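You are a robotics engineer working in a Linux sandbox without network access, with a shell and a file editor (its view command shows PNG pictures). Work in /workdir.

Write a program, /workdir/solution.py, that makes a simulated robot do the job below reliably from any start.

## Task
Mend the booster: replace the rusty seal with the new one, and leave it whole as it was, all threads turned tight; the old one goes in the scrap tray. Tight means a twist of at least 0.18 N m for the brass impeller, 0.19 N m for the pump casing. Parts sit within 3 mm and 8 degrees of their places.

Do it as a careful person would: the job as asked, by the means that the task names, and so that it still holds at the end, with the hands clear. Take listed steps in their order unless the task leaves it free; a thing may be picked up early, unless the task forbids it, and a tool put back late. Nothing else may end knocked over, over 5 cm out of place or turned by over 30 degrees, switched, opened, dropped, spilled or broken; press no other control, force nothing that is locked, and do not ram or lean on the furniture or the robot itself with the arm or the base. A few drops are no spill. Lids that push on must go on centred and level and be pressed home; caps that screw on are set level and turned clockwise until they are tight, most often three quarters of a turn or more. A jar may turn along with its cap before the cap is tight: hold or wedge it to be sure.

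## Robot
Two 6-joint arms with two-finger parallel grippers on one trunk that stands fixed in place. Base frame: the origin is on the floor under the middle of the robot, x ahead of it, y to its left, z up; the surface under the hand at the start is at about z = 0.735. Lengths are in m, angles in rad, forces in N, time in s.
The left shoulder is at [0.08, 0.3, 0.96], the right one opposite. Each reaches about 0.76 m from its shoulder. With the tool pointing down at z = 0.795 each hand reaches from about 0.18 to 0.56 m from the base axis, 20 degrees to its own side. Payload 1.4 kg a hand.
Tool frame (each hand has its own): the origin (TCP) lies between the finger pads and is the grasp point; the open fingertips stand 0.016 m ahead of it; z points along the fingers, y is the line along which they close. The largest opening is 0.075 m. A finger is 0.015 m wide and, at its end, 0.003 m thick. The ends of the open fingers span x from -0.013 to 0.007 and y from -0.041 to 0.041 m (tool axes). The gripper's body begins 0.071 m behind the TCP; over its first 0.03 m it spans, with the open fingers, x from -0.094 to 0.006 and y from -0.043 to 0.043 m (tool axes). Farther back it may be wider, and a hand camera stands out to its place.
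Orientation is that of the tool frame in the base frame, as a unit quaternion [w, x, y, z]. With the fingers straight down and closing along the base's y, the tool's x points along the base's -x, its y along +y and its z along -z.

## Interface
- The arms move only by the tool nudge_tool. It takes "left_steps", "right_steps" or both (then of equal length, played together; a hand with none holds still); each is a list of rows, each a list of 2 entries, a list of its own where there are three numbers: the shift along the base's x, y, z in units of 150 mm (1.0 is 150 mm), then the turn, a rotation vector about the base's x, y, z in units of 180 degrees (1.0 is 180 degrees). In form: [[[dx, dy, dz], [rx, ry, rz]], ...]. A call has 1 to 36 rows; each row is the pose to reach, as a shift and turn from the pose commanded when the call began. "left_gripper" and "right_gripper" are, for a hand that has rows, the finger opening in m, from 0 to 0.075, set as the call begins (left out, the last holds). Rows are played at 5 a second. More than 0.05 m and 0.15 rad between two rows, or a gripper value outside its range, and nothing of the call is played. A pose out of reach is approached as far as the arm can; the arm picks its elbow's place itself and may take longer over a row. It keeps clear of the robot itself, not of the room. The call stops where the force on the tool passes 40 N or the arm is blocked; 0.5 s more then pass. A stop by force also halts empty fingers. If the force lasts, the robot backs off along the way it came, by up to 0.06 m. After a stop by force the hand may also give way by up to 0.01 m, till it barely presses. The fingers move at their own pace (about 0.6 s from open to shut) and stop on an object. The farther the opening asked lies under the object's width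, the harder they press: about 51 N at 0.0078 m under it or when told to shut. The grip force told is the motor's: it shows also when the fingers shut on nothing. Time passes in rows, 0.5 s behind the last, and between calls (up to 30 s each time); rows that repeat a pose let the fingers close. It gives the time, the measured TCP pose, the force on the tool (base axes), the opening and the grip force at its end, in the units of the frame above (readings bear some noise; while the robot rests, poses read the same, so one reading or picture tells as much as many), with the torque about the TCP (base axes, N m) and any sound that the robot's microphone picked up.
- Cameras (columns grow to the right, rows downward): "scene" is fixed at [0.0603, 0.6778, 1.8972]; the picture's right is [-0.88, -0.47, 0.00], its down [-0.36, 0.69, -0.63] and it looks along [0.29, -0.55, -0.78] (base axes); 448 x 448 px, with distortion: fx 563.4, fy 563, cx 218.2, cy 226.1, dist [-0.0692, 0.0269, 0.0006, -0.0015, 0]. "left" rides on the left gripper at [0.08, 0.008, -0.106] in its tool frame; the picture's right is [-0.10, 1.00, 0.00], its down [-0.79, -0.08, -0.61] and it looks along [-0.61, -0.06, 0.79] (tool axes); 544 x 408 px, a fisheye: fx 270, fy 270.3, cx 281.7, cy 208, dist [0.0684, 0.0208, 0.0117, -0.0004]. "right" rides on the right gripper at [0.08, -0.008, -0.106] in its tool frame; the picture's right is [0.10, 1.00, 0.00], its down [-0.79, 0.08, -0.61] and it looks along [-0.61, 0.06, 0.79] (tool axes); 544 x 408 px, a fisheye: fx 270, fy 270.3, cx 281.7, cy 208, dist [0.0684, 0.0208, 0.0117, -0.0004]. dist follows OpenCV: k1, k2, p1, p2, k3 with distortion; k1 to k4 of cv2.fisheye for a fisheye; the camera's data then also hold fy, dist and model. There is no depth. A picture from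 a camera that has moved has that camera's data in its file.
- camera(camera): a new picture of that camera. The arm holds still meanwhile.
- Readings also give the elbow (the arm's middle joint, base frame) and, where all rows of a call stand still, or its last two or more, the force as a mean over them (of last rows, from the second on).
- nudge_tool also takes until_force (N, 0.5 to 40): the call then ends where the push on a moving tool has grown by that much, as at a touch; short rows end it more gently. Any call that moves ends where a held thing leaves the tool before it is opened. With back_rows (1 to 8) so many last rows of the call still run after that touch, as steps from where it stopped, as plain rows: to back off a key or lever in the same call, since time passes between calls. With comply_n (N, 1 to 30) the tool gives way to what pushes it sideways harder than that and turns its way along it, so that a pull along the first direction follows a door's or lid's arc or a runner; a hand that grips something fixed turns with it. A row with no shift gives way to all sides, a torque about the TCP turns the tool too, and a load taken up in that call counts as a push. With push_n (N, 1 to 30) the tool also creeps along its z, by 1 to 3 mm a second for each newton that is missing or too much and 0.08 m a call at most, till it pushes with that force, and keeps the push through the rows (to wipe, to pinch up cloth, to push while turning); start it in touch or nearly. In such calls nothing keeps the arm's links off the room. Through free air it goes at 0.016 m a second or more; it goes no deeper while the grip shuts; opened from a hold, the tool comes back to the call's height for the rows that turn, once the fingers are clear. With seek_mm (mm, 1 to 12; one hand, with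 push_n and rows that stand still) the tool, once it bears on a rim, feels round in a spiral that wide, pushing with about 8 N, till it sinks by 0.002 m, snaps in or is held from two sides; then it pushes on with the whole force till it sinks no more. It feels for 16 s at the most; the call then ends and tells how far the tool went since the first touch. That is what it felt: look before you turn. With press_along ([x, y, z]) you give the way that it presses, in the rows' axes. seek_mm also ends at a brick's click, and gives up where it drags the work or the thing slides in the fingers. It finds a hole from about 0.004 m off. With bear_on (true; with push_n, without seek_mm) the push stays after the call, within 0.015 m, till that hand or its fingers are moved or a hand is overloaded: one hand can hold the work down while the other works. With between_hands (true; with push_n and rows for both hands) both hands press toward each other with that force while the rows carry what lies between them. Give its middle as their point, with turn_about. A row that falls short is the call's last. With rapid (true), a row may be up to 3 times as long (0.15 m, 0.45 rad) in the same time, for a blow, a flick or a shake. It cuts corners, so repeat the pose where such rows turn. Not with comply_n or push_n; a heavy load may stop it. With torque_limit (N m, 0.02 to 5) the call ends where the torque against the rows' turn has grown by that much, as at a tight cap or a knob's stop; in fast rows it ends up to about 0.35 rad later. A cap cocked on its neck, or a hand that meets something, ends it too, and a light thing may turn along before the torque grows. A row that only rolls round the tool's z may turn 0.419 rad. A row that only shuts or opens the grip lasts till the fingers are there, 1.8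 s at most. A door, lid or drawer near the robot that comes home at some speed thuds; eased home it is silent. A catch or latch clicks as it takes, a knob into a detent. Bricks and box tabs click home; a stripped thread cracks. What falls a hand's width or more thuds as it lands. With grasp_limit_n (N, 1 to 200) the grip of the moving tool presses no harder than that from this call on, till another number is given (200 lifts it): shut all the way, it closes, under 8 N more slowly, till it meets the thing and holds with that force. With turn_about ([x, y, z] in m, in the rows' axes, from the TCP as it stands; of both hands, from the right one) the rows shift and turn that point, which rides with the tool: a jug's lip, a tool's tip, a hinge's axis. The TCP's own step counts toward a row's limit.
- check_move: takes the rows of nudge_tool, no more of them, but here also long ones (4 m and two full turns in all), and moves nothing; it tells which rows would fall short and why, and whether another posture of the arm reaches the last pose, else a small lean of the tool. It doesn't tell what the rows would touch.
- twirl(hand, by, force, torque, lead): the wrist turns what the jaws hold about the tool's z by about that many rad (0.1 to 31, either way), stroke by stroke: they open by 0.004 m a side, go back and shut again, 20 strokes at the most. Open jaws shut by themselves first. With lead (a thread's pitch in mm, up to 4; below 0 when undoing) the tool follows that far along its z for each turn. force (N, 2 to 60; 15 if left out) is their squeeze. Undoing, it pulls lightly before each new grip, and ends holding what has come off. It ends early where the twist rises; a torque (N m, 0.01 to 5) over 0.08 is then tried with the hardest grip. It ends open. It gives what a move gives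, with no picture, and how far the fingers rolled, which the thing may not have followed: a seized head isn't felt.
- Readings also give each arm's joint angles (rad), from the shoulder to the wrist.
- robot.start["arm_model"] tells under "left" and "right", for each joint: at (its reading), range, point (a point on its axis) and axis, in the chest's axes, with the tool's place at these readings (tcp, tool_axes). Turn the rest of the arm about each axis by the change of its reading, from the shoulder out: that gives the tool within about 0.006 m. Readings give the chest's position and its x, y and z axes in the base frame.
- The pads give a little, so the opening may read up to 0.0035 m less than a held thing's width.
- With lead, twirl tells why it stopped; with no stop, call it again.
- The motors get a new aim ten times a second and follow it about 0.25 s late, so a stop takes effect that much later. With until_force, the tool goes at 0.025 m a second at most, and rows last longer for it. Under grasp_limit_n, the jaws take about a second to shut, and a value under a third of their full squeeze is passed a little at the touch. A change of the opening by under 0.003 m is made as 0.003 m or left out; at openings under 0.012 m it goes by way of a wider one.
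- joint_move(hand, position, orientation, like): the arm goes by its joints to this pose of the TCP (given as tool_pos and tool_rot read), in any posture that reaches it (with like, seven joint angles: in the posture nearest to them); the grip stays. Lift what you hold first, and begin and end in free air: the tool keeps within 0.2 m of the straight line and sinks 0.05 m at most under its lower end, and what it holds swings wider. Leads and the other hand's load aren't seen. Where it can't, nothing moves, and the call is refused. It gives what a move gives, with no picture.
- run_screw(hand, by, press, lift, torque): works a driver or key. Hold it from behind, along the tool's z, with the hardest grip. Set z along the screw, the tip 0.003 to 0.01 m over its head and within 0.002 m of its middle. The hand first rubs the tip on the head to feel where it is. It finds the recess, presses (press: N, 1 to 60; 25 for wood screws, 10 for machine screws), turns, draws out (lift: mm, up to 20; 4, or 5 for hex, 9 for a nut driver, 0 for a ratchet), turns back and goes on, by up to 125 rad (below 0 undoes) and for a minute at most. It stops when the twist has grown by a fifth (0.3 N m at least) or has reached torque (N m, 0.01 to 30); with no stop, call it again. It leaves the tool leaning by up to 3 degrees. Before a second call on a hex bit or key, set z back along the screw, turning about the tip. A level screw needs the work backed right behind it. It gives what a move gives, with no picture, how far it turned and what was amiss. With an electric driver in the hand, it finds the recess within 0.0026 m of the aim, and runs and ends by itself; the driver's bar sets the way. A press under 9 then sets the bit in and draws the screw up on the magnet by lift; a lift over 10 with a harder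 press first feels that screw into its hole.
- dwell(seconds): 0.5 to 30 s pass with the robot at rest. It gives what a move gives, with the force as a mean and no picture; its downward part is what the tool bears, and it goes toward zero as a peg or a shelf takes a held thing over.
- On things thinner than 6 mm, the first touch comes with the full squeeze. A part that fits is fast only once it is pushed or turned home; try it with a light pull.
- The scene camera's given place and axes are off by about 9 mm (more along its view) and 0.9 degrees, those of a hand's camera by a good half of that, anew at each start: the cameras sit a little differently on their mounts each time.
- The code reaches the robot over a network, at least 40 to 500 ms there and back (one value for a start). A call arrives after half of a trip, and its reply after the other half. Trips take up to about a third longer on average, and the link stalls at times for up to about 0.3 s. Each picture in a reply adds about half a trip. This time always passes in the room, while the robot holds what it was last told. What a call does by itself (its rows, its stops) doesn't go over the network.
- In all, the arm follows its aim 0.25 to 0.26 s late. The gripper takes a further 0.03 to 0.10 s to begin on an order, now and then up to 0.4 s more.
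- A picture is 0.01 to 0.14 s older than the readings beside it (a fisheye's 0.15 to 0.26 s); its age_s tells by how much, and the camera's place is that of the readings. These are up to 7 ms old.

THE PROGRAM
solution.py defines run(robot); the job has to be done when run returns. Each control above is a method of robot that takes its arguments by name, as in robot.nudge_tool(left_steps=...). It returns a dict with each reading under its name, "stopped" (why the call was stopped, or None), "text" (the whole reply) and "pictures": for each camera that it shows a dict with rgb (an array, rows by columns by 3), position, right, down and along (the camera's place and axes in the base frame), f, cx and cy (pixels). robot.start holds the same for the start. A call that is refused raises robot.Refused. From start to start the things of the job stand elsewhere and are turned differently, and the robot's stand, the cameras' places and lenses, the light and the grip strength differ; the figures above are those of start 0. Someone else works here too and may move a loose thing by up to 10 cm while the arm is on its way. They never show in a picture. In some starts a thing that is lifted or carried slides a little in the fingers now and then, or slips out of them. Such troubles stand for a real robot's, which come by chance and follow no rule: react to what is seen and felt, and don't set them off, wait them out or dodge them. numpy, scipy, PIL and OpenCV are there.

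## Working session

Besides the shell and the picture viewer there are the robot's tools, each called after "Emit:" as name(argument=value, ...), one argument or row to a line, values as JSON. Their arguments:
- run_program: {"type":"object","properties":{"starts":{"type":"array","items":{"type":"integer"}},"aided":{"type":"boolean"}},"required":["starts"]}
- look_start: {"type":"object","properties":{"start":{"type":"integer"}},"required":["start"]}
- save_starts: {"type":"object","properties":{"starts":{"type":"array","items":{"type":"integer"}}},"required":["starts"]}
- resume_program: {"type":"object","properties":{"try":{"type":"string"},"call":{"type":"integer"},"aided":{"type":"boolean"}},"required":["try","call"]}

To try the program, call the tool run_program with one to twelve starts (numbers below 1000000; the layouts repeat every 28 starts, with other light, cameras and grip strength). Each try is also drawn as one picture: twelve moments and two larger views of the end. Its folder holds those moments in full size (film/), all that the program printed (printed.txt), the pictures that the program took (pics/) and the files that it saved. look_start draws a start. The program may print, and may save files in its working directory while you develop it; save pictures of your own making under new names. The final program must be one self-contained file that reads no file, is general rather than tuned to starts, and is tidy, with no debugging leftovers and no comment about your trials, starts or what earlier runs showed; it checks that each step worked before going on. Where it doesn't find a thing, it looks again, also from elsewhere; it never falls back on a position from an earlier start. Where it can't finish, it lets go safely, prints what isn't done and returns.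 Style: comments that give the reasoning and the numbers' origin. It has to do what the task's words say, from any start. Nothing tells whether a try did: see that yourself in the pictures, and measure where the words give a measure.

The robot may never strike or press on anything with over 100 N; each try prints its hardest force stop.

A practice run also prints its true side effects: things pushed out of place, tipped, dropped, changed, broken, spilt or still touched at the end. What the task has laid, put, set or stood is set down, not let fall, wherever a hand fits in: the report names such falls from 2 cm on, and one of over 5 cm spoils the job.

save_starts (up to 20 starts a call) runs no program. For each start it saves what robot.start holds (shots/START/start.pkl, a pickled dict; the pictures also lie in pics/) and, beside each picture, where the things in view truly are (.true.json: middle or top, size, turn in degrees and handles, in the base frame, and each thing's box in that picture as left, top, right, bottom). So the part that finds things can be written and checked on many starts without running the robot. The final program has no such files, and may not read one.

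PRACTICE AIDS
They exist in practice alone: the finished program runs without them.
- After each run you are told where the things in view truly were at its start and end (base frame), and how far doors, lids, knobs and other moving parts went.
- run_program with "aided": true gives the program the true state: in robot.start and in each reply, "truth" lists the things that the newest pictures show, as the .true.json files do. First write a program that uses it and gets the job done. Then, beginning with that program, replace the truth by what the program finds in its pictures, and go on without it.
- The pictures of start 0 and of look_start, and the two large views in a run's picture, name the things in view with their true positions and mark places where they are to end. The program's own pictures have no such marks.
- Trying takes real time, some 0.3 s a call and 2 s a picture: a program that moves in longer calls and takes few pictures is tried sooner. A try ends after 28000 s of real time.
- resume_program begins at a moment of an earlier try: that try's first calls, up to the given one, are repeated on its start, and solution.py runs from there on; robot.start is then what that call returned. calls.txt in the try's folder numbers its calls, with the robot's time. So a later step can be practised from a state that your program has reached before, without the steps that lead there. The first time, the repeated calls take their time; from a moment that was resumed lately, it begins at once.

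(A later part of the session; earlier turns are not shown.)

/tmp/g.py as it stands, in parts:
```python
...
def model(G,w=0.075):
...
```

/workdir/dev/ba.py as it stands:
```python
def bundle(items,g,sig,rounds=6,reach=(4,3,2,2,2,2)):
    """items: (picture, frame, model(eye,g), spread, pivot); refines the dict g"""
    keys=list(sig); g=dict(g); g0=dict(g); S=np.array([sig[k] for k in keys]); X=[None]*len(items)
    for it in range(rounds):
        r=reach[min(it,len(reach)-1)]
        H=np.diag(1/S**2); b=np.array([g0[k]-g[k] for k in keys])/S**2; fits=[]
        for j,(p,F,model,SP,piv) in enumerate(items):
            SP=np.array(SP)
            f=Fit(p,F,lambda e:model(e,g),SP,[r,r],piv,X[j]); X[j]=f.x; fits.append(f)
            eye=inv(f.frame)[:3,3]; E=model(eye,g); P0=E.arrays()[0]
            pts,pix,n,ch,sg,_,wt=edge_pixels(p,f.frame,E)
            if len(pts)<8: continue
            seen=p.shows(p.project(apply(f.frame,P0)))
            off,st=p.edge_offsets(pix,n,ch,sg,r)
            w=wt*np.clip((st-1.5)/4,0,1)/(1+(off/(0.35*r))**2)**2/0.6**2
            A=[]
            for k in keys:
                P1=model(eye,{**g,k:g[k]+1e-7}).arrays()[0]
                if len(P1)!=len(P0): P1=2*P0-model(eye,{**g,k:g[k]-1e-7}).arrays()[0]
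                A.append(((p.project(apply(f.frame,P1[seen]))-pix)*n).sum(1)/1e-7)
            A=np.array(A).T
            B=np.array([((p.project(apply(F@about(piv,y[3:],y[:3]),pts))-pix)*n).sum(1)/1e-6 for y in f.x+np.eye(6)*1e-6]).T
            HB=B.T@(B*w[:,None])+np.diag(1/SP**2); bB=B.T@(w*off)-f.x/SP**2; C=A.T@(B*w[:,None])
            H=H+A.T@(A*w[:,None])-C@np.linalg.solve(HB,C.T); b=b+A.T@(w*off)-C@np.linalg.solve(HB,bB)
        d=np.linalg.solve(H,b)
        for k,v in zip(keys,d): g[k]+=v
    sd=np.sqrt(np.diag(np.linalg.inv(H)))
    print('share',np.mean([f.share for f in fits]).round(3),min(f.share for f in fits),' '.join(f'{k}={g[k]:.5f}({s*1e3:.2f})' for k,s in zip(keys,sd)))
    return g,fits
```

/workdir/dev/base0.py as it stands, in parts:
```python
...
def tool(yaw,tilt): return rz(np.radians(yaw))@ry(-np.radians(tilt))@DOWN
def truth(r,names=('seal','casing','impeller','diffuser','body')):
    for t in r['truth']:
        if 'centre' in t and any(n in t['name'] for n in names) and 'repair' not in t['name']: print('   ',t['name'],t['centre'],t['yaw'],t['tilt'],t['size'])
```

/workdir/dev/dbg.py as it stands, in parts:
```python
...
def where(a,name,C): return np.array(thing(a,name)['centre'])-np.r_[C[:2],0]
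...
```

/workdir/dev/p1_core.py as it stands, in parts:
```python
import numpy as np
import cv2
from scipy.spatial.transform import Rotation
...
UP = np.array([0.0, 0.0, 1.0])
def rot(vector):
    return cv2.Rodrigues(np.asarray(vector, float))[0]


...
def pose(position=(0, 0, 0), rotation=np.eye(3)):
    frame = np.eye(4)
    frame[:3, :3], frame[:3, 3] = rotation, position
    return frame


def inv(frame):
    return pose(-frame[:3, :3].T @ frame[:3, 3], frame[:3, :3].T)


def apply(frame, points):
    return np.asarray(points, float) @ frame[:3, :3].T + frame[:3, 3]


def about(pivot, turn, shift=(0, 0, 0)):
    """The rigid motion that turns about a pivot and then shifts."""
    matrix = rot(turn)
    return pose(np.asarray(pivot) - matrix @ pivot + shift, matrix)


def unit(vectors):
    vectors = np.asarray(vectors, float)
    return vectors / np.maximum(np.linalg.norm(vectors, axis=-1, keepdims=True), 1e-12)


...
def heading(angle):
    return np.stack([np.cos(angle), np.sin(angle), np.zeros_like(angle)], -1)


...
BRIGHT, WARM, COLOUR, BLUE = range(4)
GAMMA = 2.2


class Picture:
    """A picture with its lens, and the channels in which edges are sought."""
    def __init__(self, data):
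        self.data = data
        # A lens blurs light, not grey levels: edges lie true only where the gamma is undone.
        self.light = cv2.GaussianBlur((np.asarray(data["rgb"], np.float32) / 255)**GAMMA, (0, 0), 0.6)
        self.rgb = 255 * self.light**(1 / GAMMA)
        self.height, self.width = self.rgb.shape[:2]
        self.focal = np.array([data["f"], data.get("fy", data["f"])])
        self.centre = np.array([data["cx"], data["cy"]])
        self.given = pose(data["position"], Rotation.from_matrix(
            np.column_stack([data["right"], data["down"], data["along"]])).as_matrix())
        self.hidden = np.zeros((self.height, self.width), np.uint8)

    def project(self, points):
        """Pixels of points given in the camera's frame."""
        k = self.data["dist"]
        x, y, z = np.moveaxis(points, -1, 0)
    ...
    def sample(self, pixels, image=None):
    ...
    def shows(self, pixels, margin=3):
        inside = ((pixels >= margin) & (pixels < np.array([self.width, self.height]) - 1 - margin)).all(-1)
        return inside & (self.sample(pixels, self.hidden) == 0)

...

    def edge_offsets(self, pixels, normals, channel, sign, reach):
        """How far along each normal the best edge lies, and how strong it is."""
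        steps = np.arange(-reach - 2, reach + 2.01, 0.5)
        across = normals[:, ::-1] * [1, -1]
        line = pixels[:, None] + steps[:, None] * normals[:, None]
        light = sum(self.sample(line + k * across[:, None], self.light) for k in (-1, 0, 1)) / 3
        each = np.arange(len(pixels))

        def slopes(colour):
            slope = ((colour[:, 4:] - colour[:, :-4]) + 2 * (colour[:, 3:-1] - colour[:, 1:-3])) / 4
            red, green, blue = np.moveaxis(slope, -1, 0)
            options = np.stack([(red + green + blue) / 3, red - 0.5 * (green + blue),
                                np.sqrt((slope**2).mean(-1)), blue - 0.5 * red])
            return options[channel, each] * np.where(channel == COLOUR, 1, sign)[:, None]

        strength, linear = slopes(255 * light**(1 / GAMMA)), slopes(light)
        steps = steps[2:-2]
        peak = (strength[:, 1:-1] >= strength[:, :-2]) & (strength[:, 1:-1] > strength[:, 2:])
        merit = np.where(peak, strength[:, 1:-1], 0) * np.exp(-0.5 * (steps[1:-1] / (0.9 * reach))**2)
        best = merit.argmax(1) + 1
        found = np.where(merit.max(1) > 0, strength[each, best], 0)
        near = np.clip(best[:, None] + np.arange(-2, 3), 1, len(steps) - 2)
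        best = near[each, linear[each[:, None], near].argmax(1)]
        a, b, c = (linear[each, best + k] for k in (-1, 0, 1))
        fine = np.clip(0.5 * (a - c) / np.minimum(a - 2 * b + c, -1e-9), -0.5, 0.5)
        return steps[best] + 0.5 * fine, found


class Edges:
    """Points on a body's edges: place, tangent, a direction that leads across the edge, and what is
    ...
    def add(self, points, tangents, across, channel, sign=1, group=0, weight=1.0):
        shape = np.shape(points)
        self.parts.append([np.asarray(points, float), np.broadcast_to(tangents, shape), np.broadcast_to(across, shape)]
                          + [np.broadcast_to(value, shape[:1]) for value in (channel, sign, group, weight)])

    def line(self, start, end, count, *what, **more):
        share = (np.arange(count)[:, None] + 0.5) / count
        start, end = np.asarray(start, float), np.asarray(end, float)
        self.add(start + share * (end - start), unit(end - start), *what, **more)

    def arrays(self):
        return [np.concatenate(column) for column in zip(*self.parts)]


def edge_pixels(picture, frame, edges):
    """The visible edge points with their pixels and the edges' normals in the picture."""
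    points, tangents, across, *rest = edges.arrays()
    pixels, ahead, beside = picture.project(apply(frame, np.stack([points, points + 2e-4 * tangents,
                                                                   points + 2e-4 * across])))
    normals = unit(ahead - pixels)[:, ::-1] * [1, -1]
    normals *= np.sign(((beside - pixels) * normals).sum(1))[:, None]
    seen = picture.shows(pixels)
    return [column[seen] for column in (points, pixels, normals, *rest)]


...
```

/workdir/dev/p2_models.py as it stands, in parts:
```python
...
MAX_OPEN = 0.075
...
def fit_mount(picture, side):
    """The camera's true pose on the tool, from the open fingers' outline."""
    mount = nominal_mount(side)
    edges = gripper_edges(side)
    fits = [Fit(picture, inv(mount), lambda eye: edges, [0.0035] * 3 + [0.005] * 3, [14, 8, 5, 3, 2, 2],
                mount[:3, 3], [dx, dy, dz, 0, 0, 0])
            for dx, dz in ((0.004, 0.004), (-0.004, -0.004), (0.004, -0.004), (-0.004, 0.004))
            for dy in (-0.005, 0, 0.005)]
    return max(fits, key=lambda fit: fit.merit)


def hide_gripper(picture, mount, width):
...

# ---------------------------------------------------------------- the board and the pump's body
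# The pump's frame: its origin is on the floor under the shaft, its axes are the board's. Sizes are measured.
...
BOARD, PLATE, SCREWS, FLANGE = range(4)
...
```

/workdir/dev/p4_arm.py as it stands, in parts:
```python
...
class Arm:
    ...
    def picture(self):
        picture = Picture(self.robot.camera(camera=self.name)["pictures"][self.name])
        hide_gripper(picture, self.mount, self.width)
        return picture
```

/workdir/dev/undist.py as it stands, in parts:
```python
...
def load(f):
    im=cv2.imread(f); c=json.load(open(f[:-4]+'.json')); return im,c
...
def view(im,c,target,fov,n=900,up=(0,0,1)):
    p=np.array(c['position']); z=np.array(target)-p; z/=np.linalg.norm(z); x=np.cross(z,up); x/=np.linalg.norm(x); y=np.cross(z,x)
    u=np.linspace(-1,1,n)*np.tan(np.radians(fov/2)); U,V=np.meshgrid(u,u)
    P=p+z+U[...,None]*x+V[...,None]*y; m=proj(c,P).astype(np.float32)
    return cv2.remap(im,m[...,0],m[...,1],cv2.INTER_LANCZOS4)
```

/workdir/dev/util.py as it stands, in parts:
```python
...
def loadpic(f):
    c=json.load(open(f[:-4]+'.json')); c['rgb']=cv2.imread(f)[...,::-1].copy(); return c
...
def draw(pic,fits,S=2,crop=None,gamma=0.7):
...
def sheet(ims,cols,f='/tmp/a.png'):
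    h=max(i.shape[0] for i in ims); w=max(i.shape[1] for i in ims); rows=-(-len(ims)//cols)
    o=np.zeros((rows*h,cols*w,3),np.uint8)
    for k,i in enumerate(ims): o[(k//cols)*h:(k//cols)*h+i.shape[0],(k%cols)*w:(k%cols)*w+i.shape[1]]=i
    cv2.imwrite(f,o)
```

```bash
cd /workdir; cp -r dev /tmp/dev_old; python3 - <<'E'
import re
s=open('dev/p1_core.py').read()
a=s.index('def edge_pixels')
s=s[:a]+'''def edge_pixels(picture, place, edges):
    """The visible edge points with their pixels and the edges' normals in the picture.

    `place(points, group)` takes points to the camera's frame.
    """
    points, tangents, across, channel, sign, group, weight = edges.arrays()
    pixels, ahead, beside = (picture.project(place(points + 2e-4 * way, group)) for way in (0, tangents, across))
    normals = unit(ahead - pixels)[:, ::-1] * [1, -1]
    normals *= np.sign(((beside - pixels) * normals).sum(1))[:, None]
    seen = picture.shows(pixels)
    return [column[seen] for column in (points, pixels, normals, channel, sign, group, weight)]


class Fit:
    """Pulls a body's edges onto the edges of a picture.

    `frame` is the first guess of the body's pose in the camera's frame, and `model(eye)` gives its edges as seen
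    from a place in its own frame. `spread` tells how far the guess may be off: three shifts and three turns about
    `pivot`, in the body's axes; three more entries let the BOARD's edges slide and turn under the rest.
    `reaches` says how many pixels are searched in each round.
    """

    def __init__(self, picture, frame, model, spread, reaches, pivot=(0, 0, 0), start=()):
        self.guess, self.pivot, spread = frame, np.asarray(pivot, float), np.asarray(spread, float)
        count = len(spread)
        x = np.r_[start, np.zeros(count - len(start))]
        self.good, self.group, self.doubt = np.zeros(0), np.zeros(0), spread
        for reach in reaches:
            edges = model(inv(self.body(x))[:3, 3])
            points, pixels, normals, channel, sign, group, weight = edge_pixels(picture, partial(self.place, x), edges)
            if len(points) < 8:
                break
            offsets, strength = picture.edge_offsets(pixels, normals, channel, sign, reach)
            # The pictures' grain gives slopes of up to 2 grey levels a pixel.
            trust = np.clip((strength - 1.5) / 4, 0, 1)
            nudged = np.stack([self.place(y, points, group) for y in x + 1e-5 * np.eye(count)])
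            slopes = (((picture.project(nudged) - pixels) * normals).sum(-1) / 1e-5).T * spread
            step = np.zeros(count)
            for scale in np.geomspace(reach, max(0.25 * reach, 0.45), 5):
                left = offsets - slopes @ step
                weights = weight * trust / (1 + (left / scale)**2)**2 / max(0.25 * reach, 0.6)**2
                information = slopes.T @ (slopes * weights[:, None]) + np.eye(count)
                step = np.linalg.solve(information, slopes.T @ (weights * offsets) - x / spread)
            x = x + step * spread
            self.good, self.group = trust * np.exp(-0.5 * ((offsets - slopes @ step) / 0.8)**2), group
            self.doubt = np.sqrt(np.diag(np.linalg.inv(information))) * spread
            self.debug = points, pixels, normals, offsets, offsets - slopes @ step, self.good, group  # DEV
        self.x, self.frame = x, self.body(x)
        self.merit = self.good.sum() - 0.5 * ((x / spread)**2).sum()

    def body(self, x):
        return self.guess @ about(self.pivot, x[3:6], x[:3])

    def place(self, x, points, group):
        if len(x) > 6:
            points = np.where((group == BOARD)[:, None], apply(flat_pose(*x[6:]), points), points)
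        return apply(self.body(x), points)

    def count(self, *groups):
        """How many points of these groups of edges, or of all, are in view."""
        return np.isin(self.group, groups or self.group).sum()

    def share(self, *groups):
        """The share of them that lies on an edge of the picture."""
        return self.good[np.isin(self.group, groups or self.group)].sum() / max(self.count(*groups), 1)
'''
s=s.replace("import numpy as np\n","from functools import partial\n\nimport numpy as np\n",1)
s=s.replace('''def unit(vectors):''','''def flat_pose(x, y, yaw=0.0, z=0.0):
    return pose([x, y, z], rot(UP * yaw))


def yaw_of(frame):
    """The heading of a frame whose y axis is level: that axis points a quarter turn to the left of it."""
    return np.arctan2(-frame[0, 1], frame[1, 1])


def unit(vectors):''')
s=s.replace("GAMMA = 2.2\n","BOARD, PLATE, SCREWS, FLANGE, OUTLINE, HOLE, DETAIL = range(7)\nGAMMA = 2.2\n")
s=s.replace('''        self.hidden = np.zeros((self.height, self.width), np.uint8)
''','''        self.hidden = np.zeros((self.height, self.width), np.uint8)
        # Brightness, warmth and redness as logarithms, so that exposure and colour cast only add a constant.
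        red, green, blue = np.moveaxis(np.log(self.rgb + 10), -1, 0)
        self.tones = np.stack([(red + green + blue) / 3, red - blue, red - green], -1)
''')
s=s.replace('''    def edge_offsets(self''','''    def wood_tone(self):
        """The board's tone, in a picture from above: it makes up the warmest quarter."""
        tones = self.tones[self.hidden == 0]
        return np.median(tones[tones[:, 1] > np.percentile(tones[:, 1], 75)], 0)

    def edge_offsets(self''')
open('dev/p1_core.py','w').write(s)

s=open('dev/p2_models.py').read()
a=s.index('# ---------------------------------------------------------------- the board')
s=s[:a]+'''# ---------------------------------------------------------------- shapes
# All sizes are measured in pictures of the things. The world's frame is the board's: its origin is on the floor
# under the board's middle. The pump's frame has its origin on the floor under the shaft. A loose part's frame has
# its origin in the middle of its underside and z along its axis.

TABLE_Z, BOARD_Z = 0.735, 0.747
BOARD_HALF = np.array([0.165, 0.44])
PLATE_HALF, PLATE_Z = np.array([0.0599, 0.0648]), 0.7543
ALL, NEAR, FAR, SIDES = range(4)
G = dict(r_o=0.0163, r_z=0.841, r_i=0.0135, s_r=0.0128, s_r0=0.0122, s_b=0.0066, s_z=0.020, s_z1=0.0145,
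         t_x=0.045, t_y=0.055, t_z=0.024, t_z0=0.0, t_x0=0.043, t_y0=0.053)


def clear_of(points, eye, cylinders):
    """Which points the eye sees past upright cylinders (x, y, radius, bottom, top)."""
    seen = np.ones(len(points), bool)
    way = eye - points
    flat = np.maximum((way[:, :2]**2).sum(1), 1e-12)
    rise = np.where(np.abs(way[:, 2]) < 1e-9, 1e-9, way[:, 2])
    for x, y, radius, bottom, top in cylinders:
        ends = np.sort(np.stack([(bottom - points[:, 2]) / rise, (top - points[:, 2]) / rise]), 0)
        first, last = np.maximum(ends[0], 0), np.minimum(ends[1], 1)
        offset = points[:, :2] - [x, y]
        nearest = np.clip(-(offset * way[:, :2]).sum(1) / flat, first, np.maximum(first, last))
        seen &= (first >= last) | (np.linalg.norm(offset + nearest[:, None] * way[:, :2], axis=1) > radius)
    return seen


def rectangle_sides(half, frame=np.eye(4)):
    corners = apply(frame, np.array([[1, -1, 0], [1, 1, 0], [-1, 1, 0], [-1, -1, 0]]) * [half[0], half[1], 0])
    return [(corners[k], corners[(k + 1) % 4], frame[:3, :3] @ heading(k * np.pi / 2)) for k in range(4)]


def tangent_angle(eye, radius):
    return np.arccos(min(radius / max(np.linalg.norm(eye[:2]), 1e-6), 1))


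def add_rim(edges, eye, radius, z, arc, channel, sign, group, hidden_by=(), weight=1.0):
    """A circle about the axis, or an arc of it between the outline's two sides; `sign` holds outward."""
    half = tangent_angle(eye, radius)
    first, last = {ALL: (0, 2 * np.pi), NEAR: (-half, half), FAR: (half, 2 * np.pi - half)}[arc]
    count = max(int((last - first) * np.sqrt(radius) * 70), 1)
    out = heading(np.arctan2(eye[1], eye[0]) + first + (last - first) * (np.arange(count) + 0.5) / count)
    points = radius * out + z * UP
    seen = clear_of(points, eye, [(0, 0, *cylinder) for cylinder in hidden_by])
    edges.add(points[seen], np.cross(UP, out[seen]), out[seen], channel, sign, group, weight)


def add_sides(edges, eye, radius, bottom, top, channel, sign, group=OUTLINE):
    """The two lines where a cylinder's wall turns away from the eye."""
    for turn in (-1, 1):
        out = heading(np.arctan2(eye[1], eye[0]) + turn * tangent_angle(eye, radius))
        edges.line(radius * out + bottom * UP, radius * out + top * UP, int((top - bottom) / 0.0018) + 1,
                   out, channel, sign, group)


def bench_edges(eye, board, stack, g=G):
    """Edges of the pump's body and of the board, whose pose is given in the pump's frame.

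    `stack` lists what sits on the pump as cylinders (radius, bottom, top).
    """
    edges = Edges()
    for start, end, out in rectangle_sides(BOARD_HALF, board):
        level = UP * (TABLE_Z if (eye - start) @ out > 0 else BOARD_Z)
        edges.line(start + level, end + level, int(np.linalg.norm(end - start) / 0.008), out, WARM, -1, BOARD, 0.5)
    for start, end, out in rectangle_sides(PLATE_HALF):
        level = UP * (BOARD_Z if (eye - start) @ out > 0 else PLATE_Z)
        edges.line(start + level, end + level, 40, out, BRIGHT, 1, PLATE)
    ring = heading(np.arange(10) * np.pi / 5)
    for centre in np.array([[1, 1, 1], [1, -1, 1], [-1, 1, 1], [-1, -1, 1]]) * [0.0493, 0.0543, 0.7577]:
        far = ring[ring @ unit((eye - centre) * [1, 1, 0]) < 0.4]
        edges.add(centre + 0.0032 * far, np.cross(UP, far), far, BRIGHT, -1, SCREWS)
    columns = edges.arrays()
    seen = clear_of(columns[0], eye, [(0, 0, 0.045, 0.753, 0.847), (0.06, 0, 0.016, 0.82, 0.845)]
                    + [(0, 0, radius + 0.003, bottom, top) for radius, bottom, top in stack])
    edges.parts = [[column[seen] for column in columns]]
    add_sides(edges, eye, 0.042, 0.826, 0.837, BRIGHT, 1, FLANGE)
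    # The bright ring round the seal's seat, as far as the collar and the parts leave it in view.
    if all(radius < 0.03 for radius, _, _ in stack) and eye[2] - 0.841 > 0.5 * np.linalg.norm(eye[:2]):
        add_rim(edges, eye, g['r_o'], g['r_z'], ALL, BRIGHT, -1, DETAIL, [(0.007, 0.84, 0.871), *stack])
    return edges


def coarse_turns(picture, frame, edges, limit):
    """Turns of the camera that best lay the board's and the plate's outline on the border of the wood."""
    points, _, normals, _, _, group, _ = edge_pixels(picture, lambda points, _: apply(frame, points), edges)
    outline = group <= PLATE
    if outline.sum() < 10:
        return []
    points = apply(frame, points[outline])
    normals = normals[outline] * np.where(group[outline] == BOARD, 1, -1)[:, None]
    wood = np.clip(cv2.GaussianBlur(picture.tones[..., 1], (0, 0), 2), 0, 0.55)
    steps = np.arange(-limit, limit + 1e-6, 0.02)
    turns = np.array([[a, b, c] for a in steps for b in steps for c in steps[::3]])
    pixels = picture.project(np.einsum("kij,nj->kni", Rotation.from_rotvec(turns).as_matrix(), points))
    score = ((picture.sample(pixels - 5 * normals, wood) - picture.sample(pixels + 5 * normals, wood))
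             * picture.shows(pixels)).sum(1)
    return [np.r_[0, 0, 0, frame[:3, :3].T @ turns[k]] for k in best_apart(score, turns, 0.05, 3)]


def best_apart(score, places, distance, count):
    """The best scores' indices, with no two places nearer than the distance."""
    score, best = np.array(score, float), []
    while len(best) < count and np.isfinite(score).any():
        best.append(score.argmax())
        score[np.linalg.norm(places - places[best[-1]], axis=1) < distance] = -np.inf
    return best
'''
s=s.replace("for dy in (-0.005, 0, 0.005)]\n    return max(fits, key=lambda fit: fit.merit)","for dy in (-0.005, 0, 0.005)]\n    return max(fits, key=lambda fit: fit.merit)")
open('dev/p2_models.py','w').write(s)
E
cat > dev/p3_parts.py <<'E'
def casing_edges(eye):
    edges = Edges()
    add_rim(edges, eye, 0.0412, 0, NEAR, BRIGHT, 1, OUTLINE)
    add_sides(edges, eye, 0.0412, 0.004, 0.038, BRIGHT, 1)
    add_rim(edges, eye, 0.0404, 0.0474, FAR, BRIGHT, 1, OUTLINE, [(0.025, 0.05, 0.072), (0.034, 0.05, 0.059)])
    add_rim(edges, eye, 0.012, 0.0715, ALL, WARM, 1, HOLE)
    add_rim(edges, eye, 0.015, 0.0715, ALL, WARM, -1, HOLE)
    corners = 0.0235 * heading(np.arange(7) * np.pi / 3) + 0.071 * UP
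    for start, end in zip(corners, corners[1:]):
        out = unit((start + end) * [1, 1, 0])
        edges.line(start, end, 10, out, BRIGHT if (eye - start) @ out < 0 else COLOUR, 1, DETAIL)
    return edges


def diffuser_edges(eye):
    edges = Edges()
    add_rim(edges, eye, 0.0305, 0, NEAR, COLOUR, 1, OUTLINE)
    add_sides(edges, eye, 0.0305, 0.002, 0.038, COLOUR, 1)
    add_rim(edges, eye, 0.0305, 0.0393, FAR, COLOUR, 1, OUTLINE, [(0.017, 0.039, 0.049)])
    add_rim(edges, eye, 0.0305, 0.0387, NEAR, COLOUR, 1, DETAIL, weight=0.3)
    add_rim(edges, eye, 0.012, 0.0478, ALL, BRIGHT, 1, HOLE)
    return edges


def impeller_edges(eye):
    edges = Edges()
    add_rim(edges, eye, 0.026, 0, NEAR, COLOUR, 1, OUTLINE, weight=2)
    add_rim(edges, eye, 0.00445, 0.0139, ALL, BRIGHT, 1, HOLE)
    add_rim(edges, eye, 0.0088, 0.0139, ALL, BRIGHT, -1, DETAIL, weight=0.5)
    return edges


def new_seal_edges(eye, g=G):
    edges = Edges()
    add_rim(edges, eye, g['s_r0'], 0, NEAR, COLOUR, 1, OUTLINE)
    add_sides(edges, eye, g['s_r'], 0.015, 0.02, COLOUR, 1)
    add_sides(edges, eye, g['s_r0'], 0.0, 0.004, COLOUR, 1)
    add_rim(edges, eye, g['s_r'], g['s_z1'], NEAR, WARM, -1, DETAIL, weight=0.5)
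    add_rim(edges, eye, g['s_r'], g['s_z'], ALL, COLOUR, 1, DETAIL)
    add_rim(edges, eye, g['s_b'], g['s_z'], ALL, WARM, 1, HOLE)
    return edges


def rusty_seal_edges(eye):
    edges = Edges()
    add_rim(edges, eye, 0.0127, 0, NEAR, COLOUR, 1, OUTLINE)
    add_sides(edges, eye, 0.0129, 0.002, 0.02, COLOUR, 1)
    add_rim(edges, eye, 0.0129, 0.0197, FAR, COLOUR, 1, OUTLINE)
    add_rim(edges, eye, 0.0063, 0.0197, ALL, WARM, 1, HOLE)
    return edges


# ---------------------------------------------------------------- finding things by their colours

# Bounds on brightness, warmth and redness, each less that of the wood in the same light, and how soft they are.
DARK = (-9, -9, -9), (-0.65, 0.15, 0.1)
GREY = (-0.55, -0.62, -0.24), (9, -0.2, 0.0)
STEEL = (-1.6, -0.62, -0.24), (9, -0.12, 0.02)
BRASS = (-9, 0.33, -0.1), (9, 9, 0.48)
BLUISH = (-9, -9, -9), (-0.3, -0.62, 0.0)
RUST = (-9, -0.1, 0.11), (-0.45, 0.5, 0.42)
RED = (-9, -0.1, 0.42), (9, 9, 9)
SOFTNESS = np.array([0.25, 0.15, 0.07])
PROBE_ANGLES = {ALL: np.arange(8) * np.pi / 4, NEAR: np.linspace(-0.9, 0.9, 5), SIDES: np.array([-1.45, 1.45])}


def colour_scores(picture, frames, probes):
    """How well a round thing's colours fit at each of its poses in the camera's frame: 1 at best.

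    A probe is (radius, height, arc, colour, weight); a negative weight says that the colour has ended there.
    """
    turn, shift = frames[:, :3, :3], frames[:, :3, 3]
    eye = -np.einsum("kji,kj->ki", turn, shift)
    score = np.zeros(len(frames))
    for radius, z, arc, (low, high), weight in probes:
        points = radius * heading(np.arctan2(eye[:, 1], eye[:, 0])[:, None] + PROBE_ANGLES[arc]) + z * UP
        pixels = picture.project(np.einsum("kij,knj->kni", turn, points) + shift[:, None])
        tones = picture.sample(pixels, picture.tones)
        match = np.clip((np.minimum(tones - low, high - tones) / SOFTNESS).min(-1) + 0.5, 0, 1)
        seen = picture.shows(pixels)
        score += weight * (match * seen).sum(1) / np.maximum(seen.sum(1), 0.7 * seen.shape[1])
    return score / sum(probe[-1] for probe in probes if probe[-1] > 0)


def shifted(frame, shifts):
    """Copies of a pose, moved along the outer frame's axes."""
    frames = np.tile(frame, (len(shifts), 1, 1))
    frames[:, :3, 3] += shifts
    return frames


def grid(reach, step):
    """Shifts that fill a box of half sizes `reach`."""
    axes = [np.arange(-round(half / step), round(half / step) + 1) * step for half in reach]
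    return np.stack(np.meshgrid(*axes), -1).reshape(-1, 3)


class Part:
    """A loose part: its looks, how it is held and how it sits in the pump."""

    def __init__(self, name, edges, probes, radius, height, seat, width, opening, squeeze, grip_height,
                 ledges=(), turns=0, lead=0.0):
        self.name, self.edges, self.probes, self.radius, self.height = name, edges, probes, radius, height
        self.seat, self.ledges, self.turns, self.lead = seat, ledges, turns, lead
        self.width, self.opening, self.squeeze, self.grip_height = width, opening, squeeze, grip_height
        self.frame, self.on_pump = None, True

    def hull(self):
        ring = self.radius * heading(np.arange(16) * np.pi / 8)
        return np.vstack([ring, ring + self.height * UP])

    def find(self, picture, frames, spread, tries=4):
        """The best fit that grows out of these poses in the camera's frame, or None if the part isn't there."""
        scores = colour_scores(picture, frames, self.probes)
        ends = frames @ np.array([[0, 0, 0, 1], [0, 0, self.height, 1]]).T
        fits = []
        for k in best_apart(scores, ends.reshape(len(frames), -1), 0.004, tries):
            if scores[k] > 0.3:
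                fit = Fit(picture, frames[k], self.edges, spread, [6, 4, 3, 2, 2], UP * self.height / 2)
                fit.colour = colour_scores(picture, fit.frame[None], self.probes)[0]
                fits.append(fit)
        best = max(fits, key=lambda fit: fit.share() + 0.5 * fit.colour, default=None)
        return best if best and best.share() > 0.35 and best.colour > 0.4 else None


def make_parts():
    casing = Part("casing", casing_edges,
                  [(0.04, 0.008, NEAR, DARK, 1), (0.04, 0.03, NEAR, DARK, 1), (0.036, 0.05, ALL, DARK, 1),
                   (0.019, 0.071, ALL, DARK, 1), (0.0135, 0.0715, ALL, DARK, -0.7), (0.046, 0.025, SIDES, DARK, -1),
                   (0.045, -0.002, NEAR, DARK, -0.5)],
                  0.041, 0.072, 0.840, 0.0395, 0.065, 200, 0.068, (0.879,), 2, 0.003)
    diffuser = Part("diffuser", diffuser_edges,
                    [(0.0305, 0.006, NEAR, GREY, 0.5), (0.0305, 0.025, NEAR, GREY, 1), (0.026, 0.04, ALL, GREY, 1.5),
                     (0.036, 0.02, SIDES, GREY, -0.7), (0.034, -0.002, NEAR, GREY, -0.7)],
                    0.0305, 0.048, 0.839, 0.0602, MAX_OPEN, 30, 0.033, (0.871, 0.847))
    impeller = Part("impeller", impeller_edges,
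                    [(0.023, 0.002, NEAR, BRASS, 1), (0.016, 0.006, ALL, BRASS, 1), (0.022, 0.003, SIDES, BRASS, 1),
                     (0.03, 0, NEAR, BRASS, -1), (0.031, 0.002, SIDES, BRASS, -0.5)],
                    0.026, 0.014, 0.859, 0.0502, 0.07, 32, 0.008, (0.870,), 3, 0.00125)
    rusty = Part("rusty seal", rusty_seal_edges,
                 [(0.0127, 0.003, NEAR, RUST, 1), (0.013, 0.016, NEAR, RUST, 1), (0.0105, 0.02, ALL, RUST, 1),
                  (0.016, 0.008, SIDES, RUST, -0.5), (0.0155, -0.001, NEAR, RUST, -0.5)],
                 0.013, 0.02, 0.839, 0.0248, 0.04, 30, 0.018)
    new = Part("new seal", new_seal_edges,
               [(0.003, 0.02, ALL, BLUISH, 1), (0.01, 0.02, ALL, STEEL, 0.7), (0.01, 0.02, ALL, BLUISH, -0.7),
                (0.012, 0.009, NEAR, STEEL, 0.3)],
               0.013, 0.02, 0.839, 0.0248, 0.044, 30, 0.014, (0.870, 0.858))
    return casing, diffuser, impeller, rusty, new
E
cat > dev/env.py <<'E'
import sys,time,re,os; sys.path.insert(0,'/workdir/dev')
from util import *
for _f in sorted(glob.glob('/workdir/dev/p[1-5]_*.py'))+['/workdir/dev/ba.py']: exec(compile(open(_f).read(),_f,'exec'))
def rectify(p,frame,origin,ex,ey,xr,yr,S=8,gamma=0.55,grid=True):
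    """view of a plane; xr, yr in mm; y upward"""
    xs=np.arange(xr[0],xr[1],1/S); ys=np.arange(yr[1],yr[0],-1/S); X,Y=np.meshgrid(xs,ys)
    P=np.asarray(origin)+X[...,None]*1e-3*ex+Y[...,None]*1e-3*ey
    m=p.project(apply(frame,P)).astype(np.float32)
    im=cv2.remap(np.ascontiguousarray(p.data['rgb'][...,::-1]),m,None,cv2.INTER_CUBIC)
    im=(255*(im/255.)**gamma).astype(np.uint8)
    if grid:
        for x in range(-(-xr[0]//5)*5,xr[1],5):
            for y in range(-(-yr[0]//5)*5,yr[1],5): cv2.circle(im,(int((x-xr[0])*S),int((yr[1]-y)*S)),1,(0,255,0) if x%10==0 and y%10==0 else (255,255,0),-1)
        for x in range(-(-xr[0]//10)*10,xr[1],10): cv2.putText(im,str(x),(int((x-xr[0])*S)-8,12),0,.4,(0,0,255))
        for y in range(-(-yr[0]//10)*10,yr[1],10): cv2.putText(im,str(y),(0,int((yr[1]-y)*S)+4),0,.4,(0,0,255))
    return im
def side_view(p,frame,xr,yr,c=(0,0,0),**k):
    eye=inv(frame)[:3,3]; d=unit((np.asarray(c)-eye)*[1,1,0]); return rectify(p,frame,np.asarray(c,float),np.cross(d,UP),UP,xr,yr,**k)
def top_view(p,frame,z,r,c=(0,0),**k): return rectify(p,frame,np.array([c[0],c[1],z]),np.array([1.,0,0]),np.array([0,1.,0]),(-r,r),(-r,r),**k)
def zoom(p,f,height,radius,label='',size=400):
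    c=p.project(apply(f.frame,[0,0,height/2])).astype(int); r=int((radius*1.4+.004)*270/np.linalg.norm(apply(f.frame,[0,0,height/2])))
    S=max(2,int(round(size/2/r))); x0,y0=max(c[0]-r,0),max(c[1]-r,0)
    im=cv2.resize(draw(p,[f],S,(x0,y0,x0+2*r,y0+2*r)),(size,size)); cv2.putText(im,label,(5,15),0,.5,(0,255,255)); return im
E
sed -i 's/edge_pixels(p,f.frame,E)/edge_pixels(p,lambda P,_:apply(f.frame,P),E)/; s/Fit(p,F,lambda e:model(e,g),SP,\[r,r\],piv,X\[j\])/Fit(p,F,lambda e:model(e,g),SP,[r,r],piv,X[j])/; s/X=\[None\]\*len(items)/X=[()]*len(items)/; s/f.share for/f.share() for/g' dev/ba.py
cat > /tmp/pm.py <<'E'
exec(open('/workdir/dev/env.py').read())
L=pickle.load(open('/tmp/L.pkl','rb'))
PARTS=dict(zip(['casing','diffuser','impeller','old','new'],make_parts()))
BXY=dict(casing=(.067,.299),diffuser=(.071,.169),impeller=(-.021,.12),new=(-.034,.193))
GRASP=np.array([-0.002,0,0.007]); WOOD={}
for h,f in(('left','007_start0/pics/002_left'),('right','009_start0/pics/259_right')):
    p=Picture(loadpic('runs/'+f+'.png')); hide_gripper(p,[l for l in L if l['h']==h][0]['M'],.075); WOOD[h]=p.wood_tone(); print(WOOD)
def pic(l):
    p=Picture(loadpic(l['f'])); hide_gripper(p,l['M'],l['w']); p.tones-=WOOD[l['h']]; return p
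def find(l):
    p=pic(l); part=PARTS[l['part']]; tool=inv(l['frame'])@inv(l['M'])
    if l['mode']=='pump': fr=l['frame']@shifted(pose([0,0,part.seat]),grid([.002,.002,.02],.002)); sp=[.001,.001,.003,.01,.01,.01]
    elif l['mode']=='board':
        fr=l['frame']@shifted(flat_pose(*BXY[l['part']],np.radians(59),.747),grid([.1,.1,0],.002)); sp=[.003,.003,.002,.005,.005,.05]
    else:
        F=pose(apply(tool,GRASP)-UP*part.grip_height,rot(UP*yaw_of(tool)))
        fr=l['frame']@F@np.concatenate([shifted(about(UP*part.grip_height,[0,a,0]),grid([.014,0,.016],.0015)) for a in np.arange(-2,3)*.15]); sp=[.003,.0007,.003,.015,.08,.02]
    t=time.time(); f=part.find(p,fr,sp); return p,f,time.time()-t
E
cat > /tmp/s.py <<'E'
exec(open('/tmp/pm.py').read())
ims=[]
for l in L:
    p,f,t=find(l); tag=f"{l['f'][5:8]}/{l['f'][21:24]} {l['part']} {l['mode']}"
    if f is None: print(tag,'NONE'); continue
    P=inv(l['frame'])@f.frame
    if l['part'] in('new','old') or f.share()<.6 or f.colour<.6: print(tag,round(f.share(),2),round(f.colour,2),(P[:3,3]*1000).round(1),np.degrees(P[:2,2]).round(1),round(t,2))
    if l['part']=='new' and len(ims)<12 and l['mode']!='board': ims.append(zoom(p,f,.02,.013,tag))
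sheet(ims,4)
E
python3 /tmp/s.py
```

```text
{'left': array([4.9732, 0.6218, 0.2349], dtype=float32)}
{'left': array([4.9732, 0.6218, 0.2349], dtype=float32), 'right': array([4.9858, 0.4955, 0.1604], dtype=float32)}
013/504 diffuser held 0.84 0.57 [ 65.2 169.7 889.8] [ 1.  -0.4] 0.06
013/506 diffuser held 0.41 0.88 [ -2.9   5.6 888.2] [ 14.1 -12.1] 0.06
013/508 diffuser held 0.47 0.9 [  3.6  -2.1 870. ] [ 8.5 -5.6] 0.06
013/510 diffuser held 0.45 0.84 [  3.4  -2.1 865.3] [ 8.3 -5.8] 0.06
013/512 diffuser held 0.42 0.96 [ -3.9   2.1 869.1] [ 14.  -11.1] 0.06
013/514 diffuser held 0.38 0.96 [  4.5  -4.8 854.3] [ 8.8 -9.1] 0.06
013/516 diffuser held 0.39 0.85 [  2.1  -1.7 851.1] [ 13.3 -11.3] 0.06
013/518 diffuser held 0.4 0.92 [ -2.9   1.  843.1] [ 18.5 -11.5] 0.06
007/127 impeller pump 0.4 0.73 [  1.5  -2.8 859.7] [-0.5 -0.7] 0.03
007/134 impeller pump 0.56 1.0 [  0.9  -0.8 857.6] [ 0.2 -0.3] 0.03
011/394 impeller held 0.4 0.95 [  6.6  -6.1 847.5] [ 11.9 -11.7] 0.05
009/261 old pump 0.54 0.92 [  1.    1.1 837.8] [0.1 0. ] 0.04
009/263 old pump 0.59 0.77 [  0.3   1.4 838.4] [-0.2  0. ] 0.04
009/265 old pump 0.56 0.94 [  2.1   0.3 837. ] [-0.1  0. ] 0.04
009/267 old pump NONE
009/272 old pump 0.64 0.63 [  0.5  -0.3 840.1] [ 0.3 -0.3] 0.04
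009/274 old pump 0.52 0.93 [ -0.1   0.2 839.3] [ 0. -0.] 0.04
009/276 old pump 0.49 0.91 [  1.4   1.4 838. ] [0. 0.] 0.04
009/285 old held 0.56 0.83 [  0.3   0.3 847.9] [-2.3 -1.4] 0.05
009/287 old held 0.58 0.81 [ -0.    0.3 854.6] [-2.1 -1.9] 0.05
009/289 old held 0.65 0.84 [ -1.9  -1.3 860.7] [-1.5 -1.3] 0.05
009/292 old held 0.6 0.82 [ -2.4  -1.9 866.9] [-1.3 -0.9] 0.05
009/294 old held 0.62 0.81 [ -2.7  -2.1 872.2] [-1.2 -0.8] 0.05
010/315 new board 0.49 0.99 [-32.8 193.6 746. ] [ 0. -0.] 0.15
010/317 new board 0.54 0.97 [-36.2 194.5 748.1] [-0.  -0.1] 0.15
010/319 new board 0.52 0.95 [-36.5 194.7 748.4] [-0. -0.] 0.15
010/321 new board 0.63 0.99 [-34.1 194.2 746.8] [0.1 0. ] 0.15
010/323 new board 0.65 0.97 [-33.9 193.9 746.7] [-0. -0.] 0.15
010/325 new board 0.58 0.99 [-34.5 193.9 747.1] [0.1 0. ] 0.15
010/329 new held 0.65 0.83 [-38.9 195.1 762.1] [ 1.2 -1. ] 0.06
010/331 new held 0.55 0.96 [-34.9 194.2 864.6] [ 8.7 -1.7] 0.06
010/333 new held 0.67 0.95 [  1.4   4.1 875. ] [-0.7 -1. ] 0.06
010/335 new held 0.63 0.97 [ -0.4   1.8 872. ] [-0.2 -0.7] 0.06
010/337 new held 0.69 1.0 [ -3.6   2.  872.9] [ 0.3 -0.6] 0.06
010/339 new held 0.62 0.98 [ -3.    1.4 877.1] [ 0.1 -0.3] 0.06
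010/342 new held 0.63 0.99 [ -2.5   1.2 876.1] [-0.4 -0.3] 0.06
010/344 new held 0.65 0.96 [ -3.    1.7 870.8] [-0.5 -0.6] 0.06
010/346 new held 0.64 0.96 [ -3.1   1.5 865.6] [-0.2 -0.3] 0.06
010/348 new held 0.64 0.92 [ -3.5   1.8 861.4] [-0.  -0.2] 0.06
010/350 new held 0.6 0.99 [  2.6  -3.5 850. ] [ 6.1 -5.1] 0.06
010/352 new held 0.45 0.4 [-15.1  13.1 860.9] [-4.1  3.7] 0.06
011/358 new pump 0.52 0.5 [ -1.8   1.4 851.2] [ 0.  -0.2] 0.04
```

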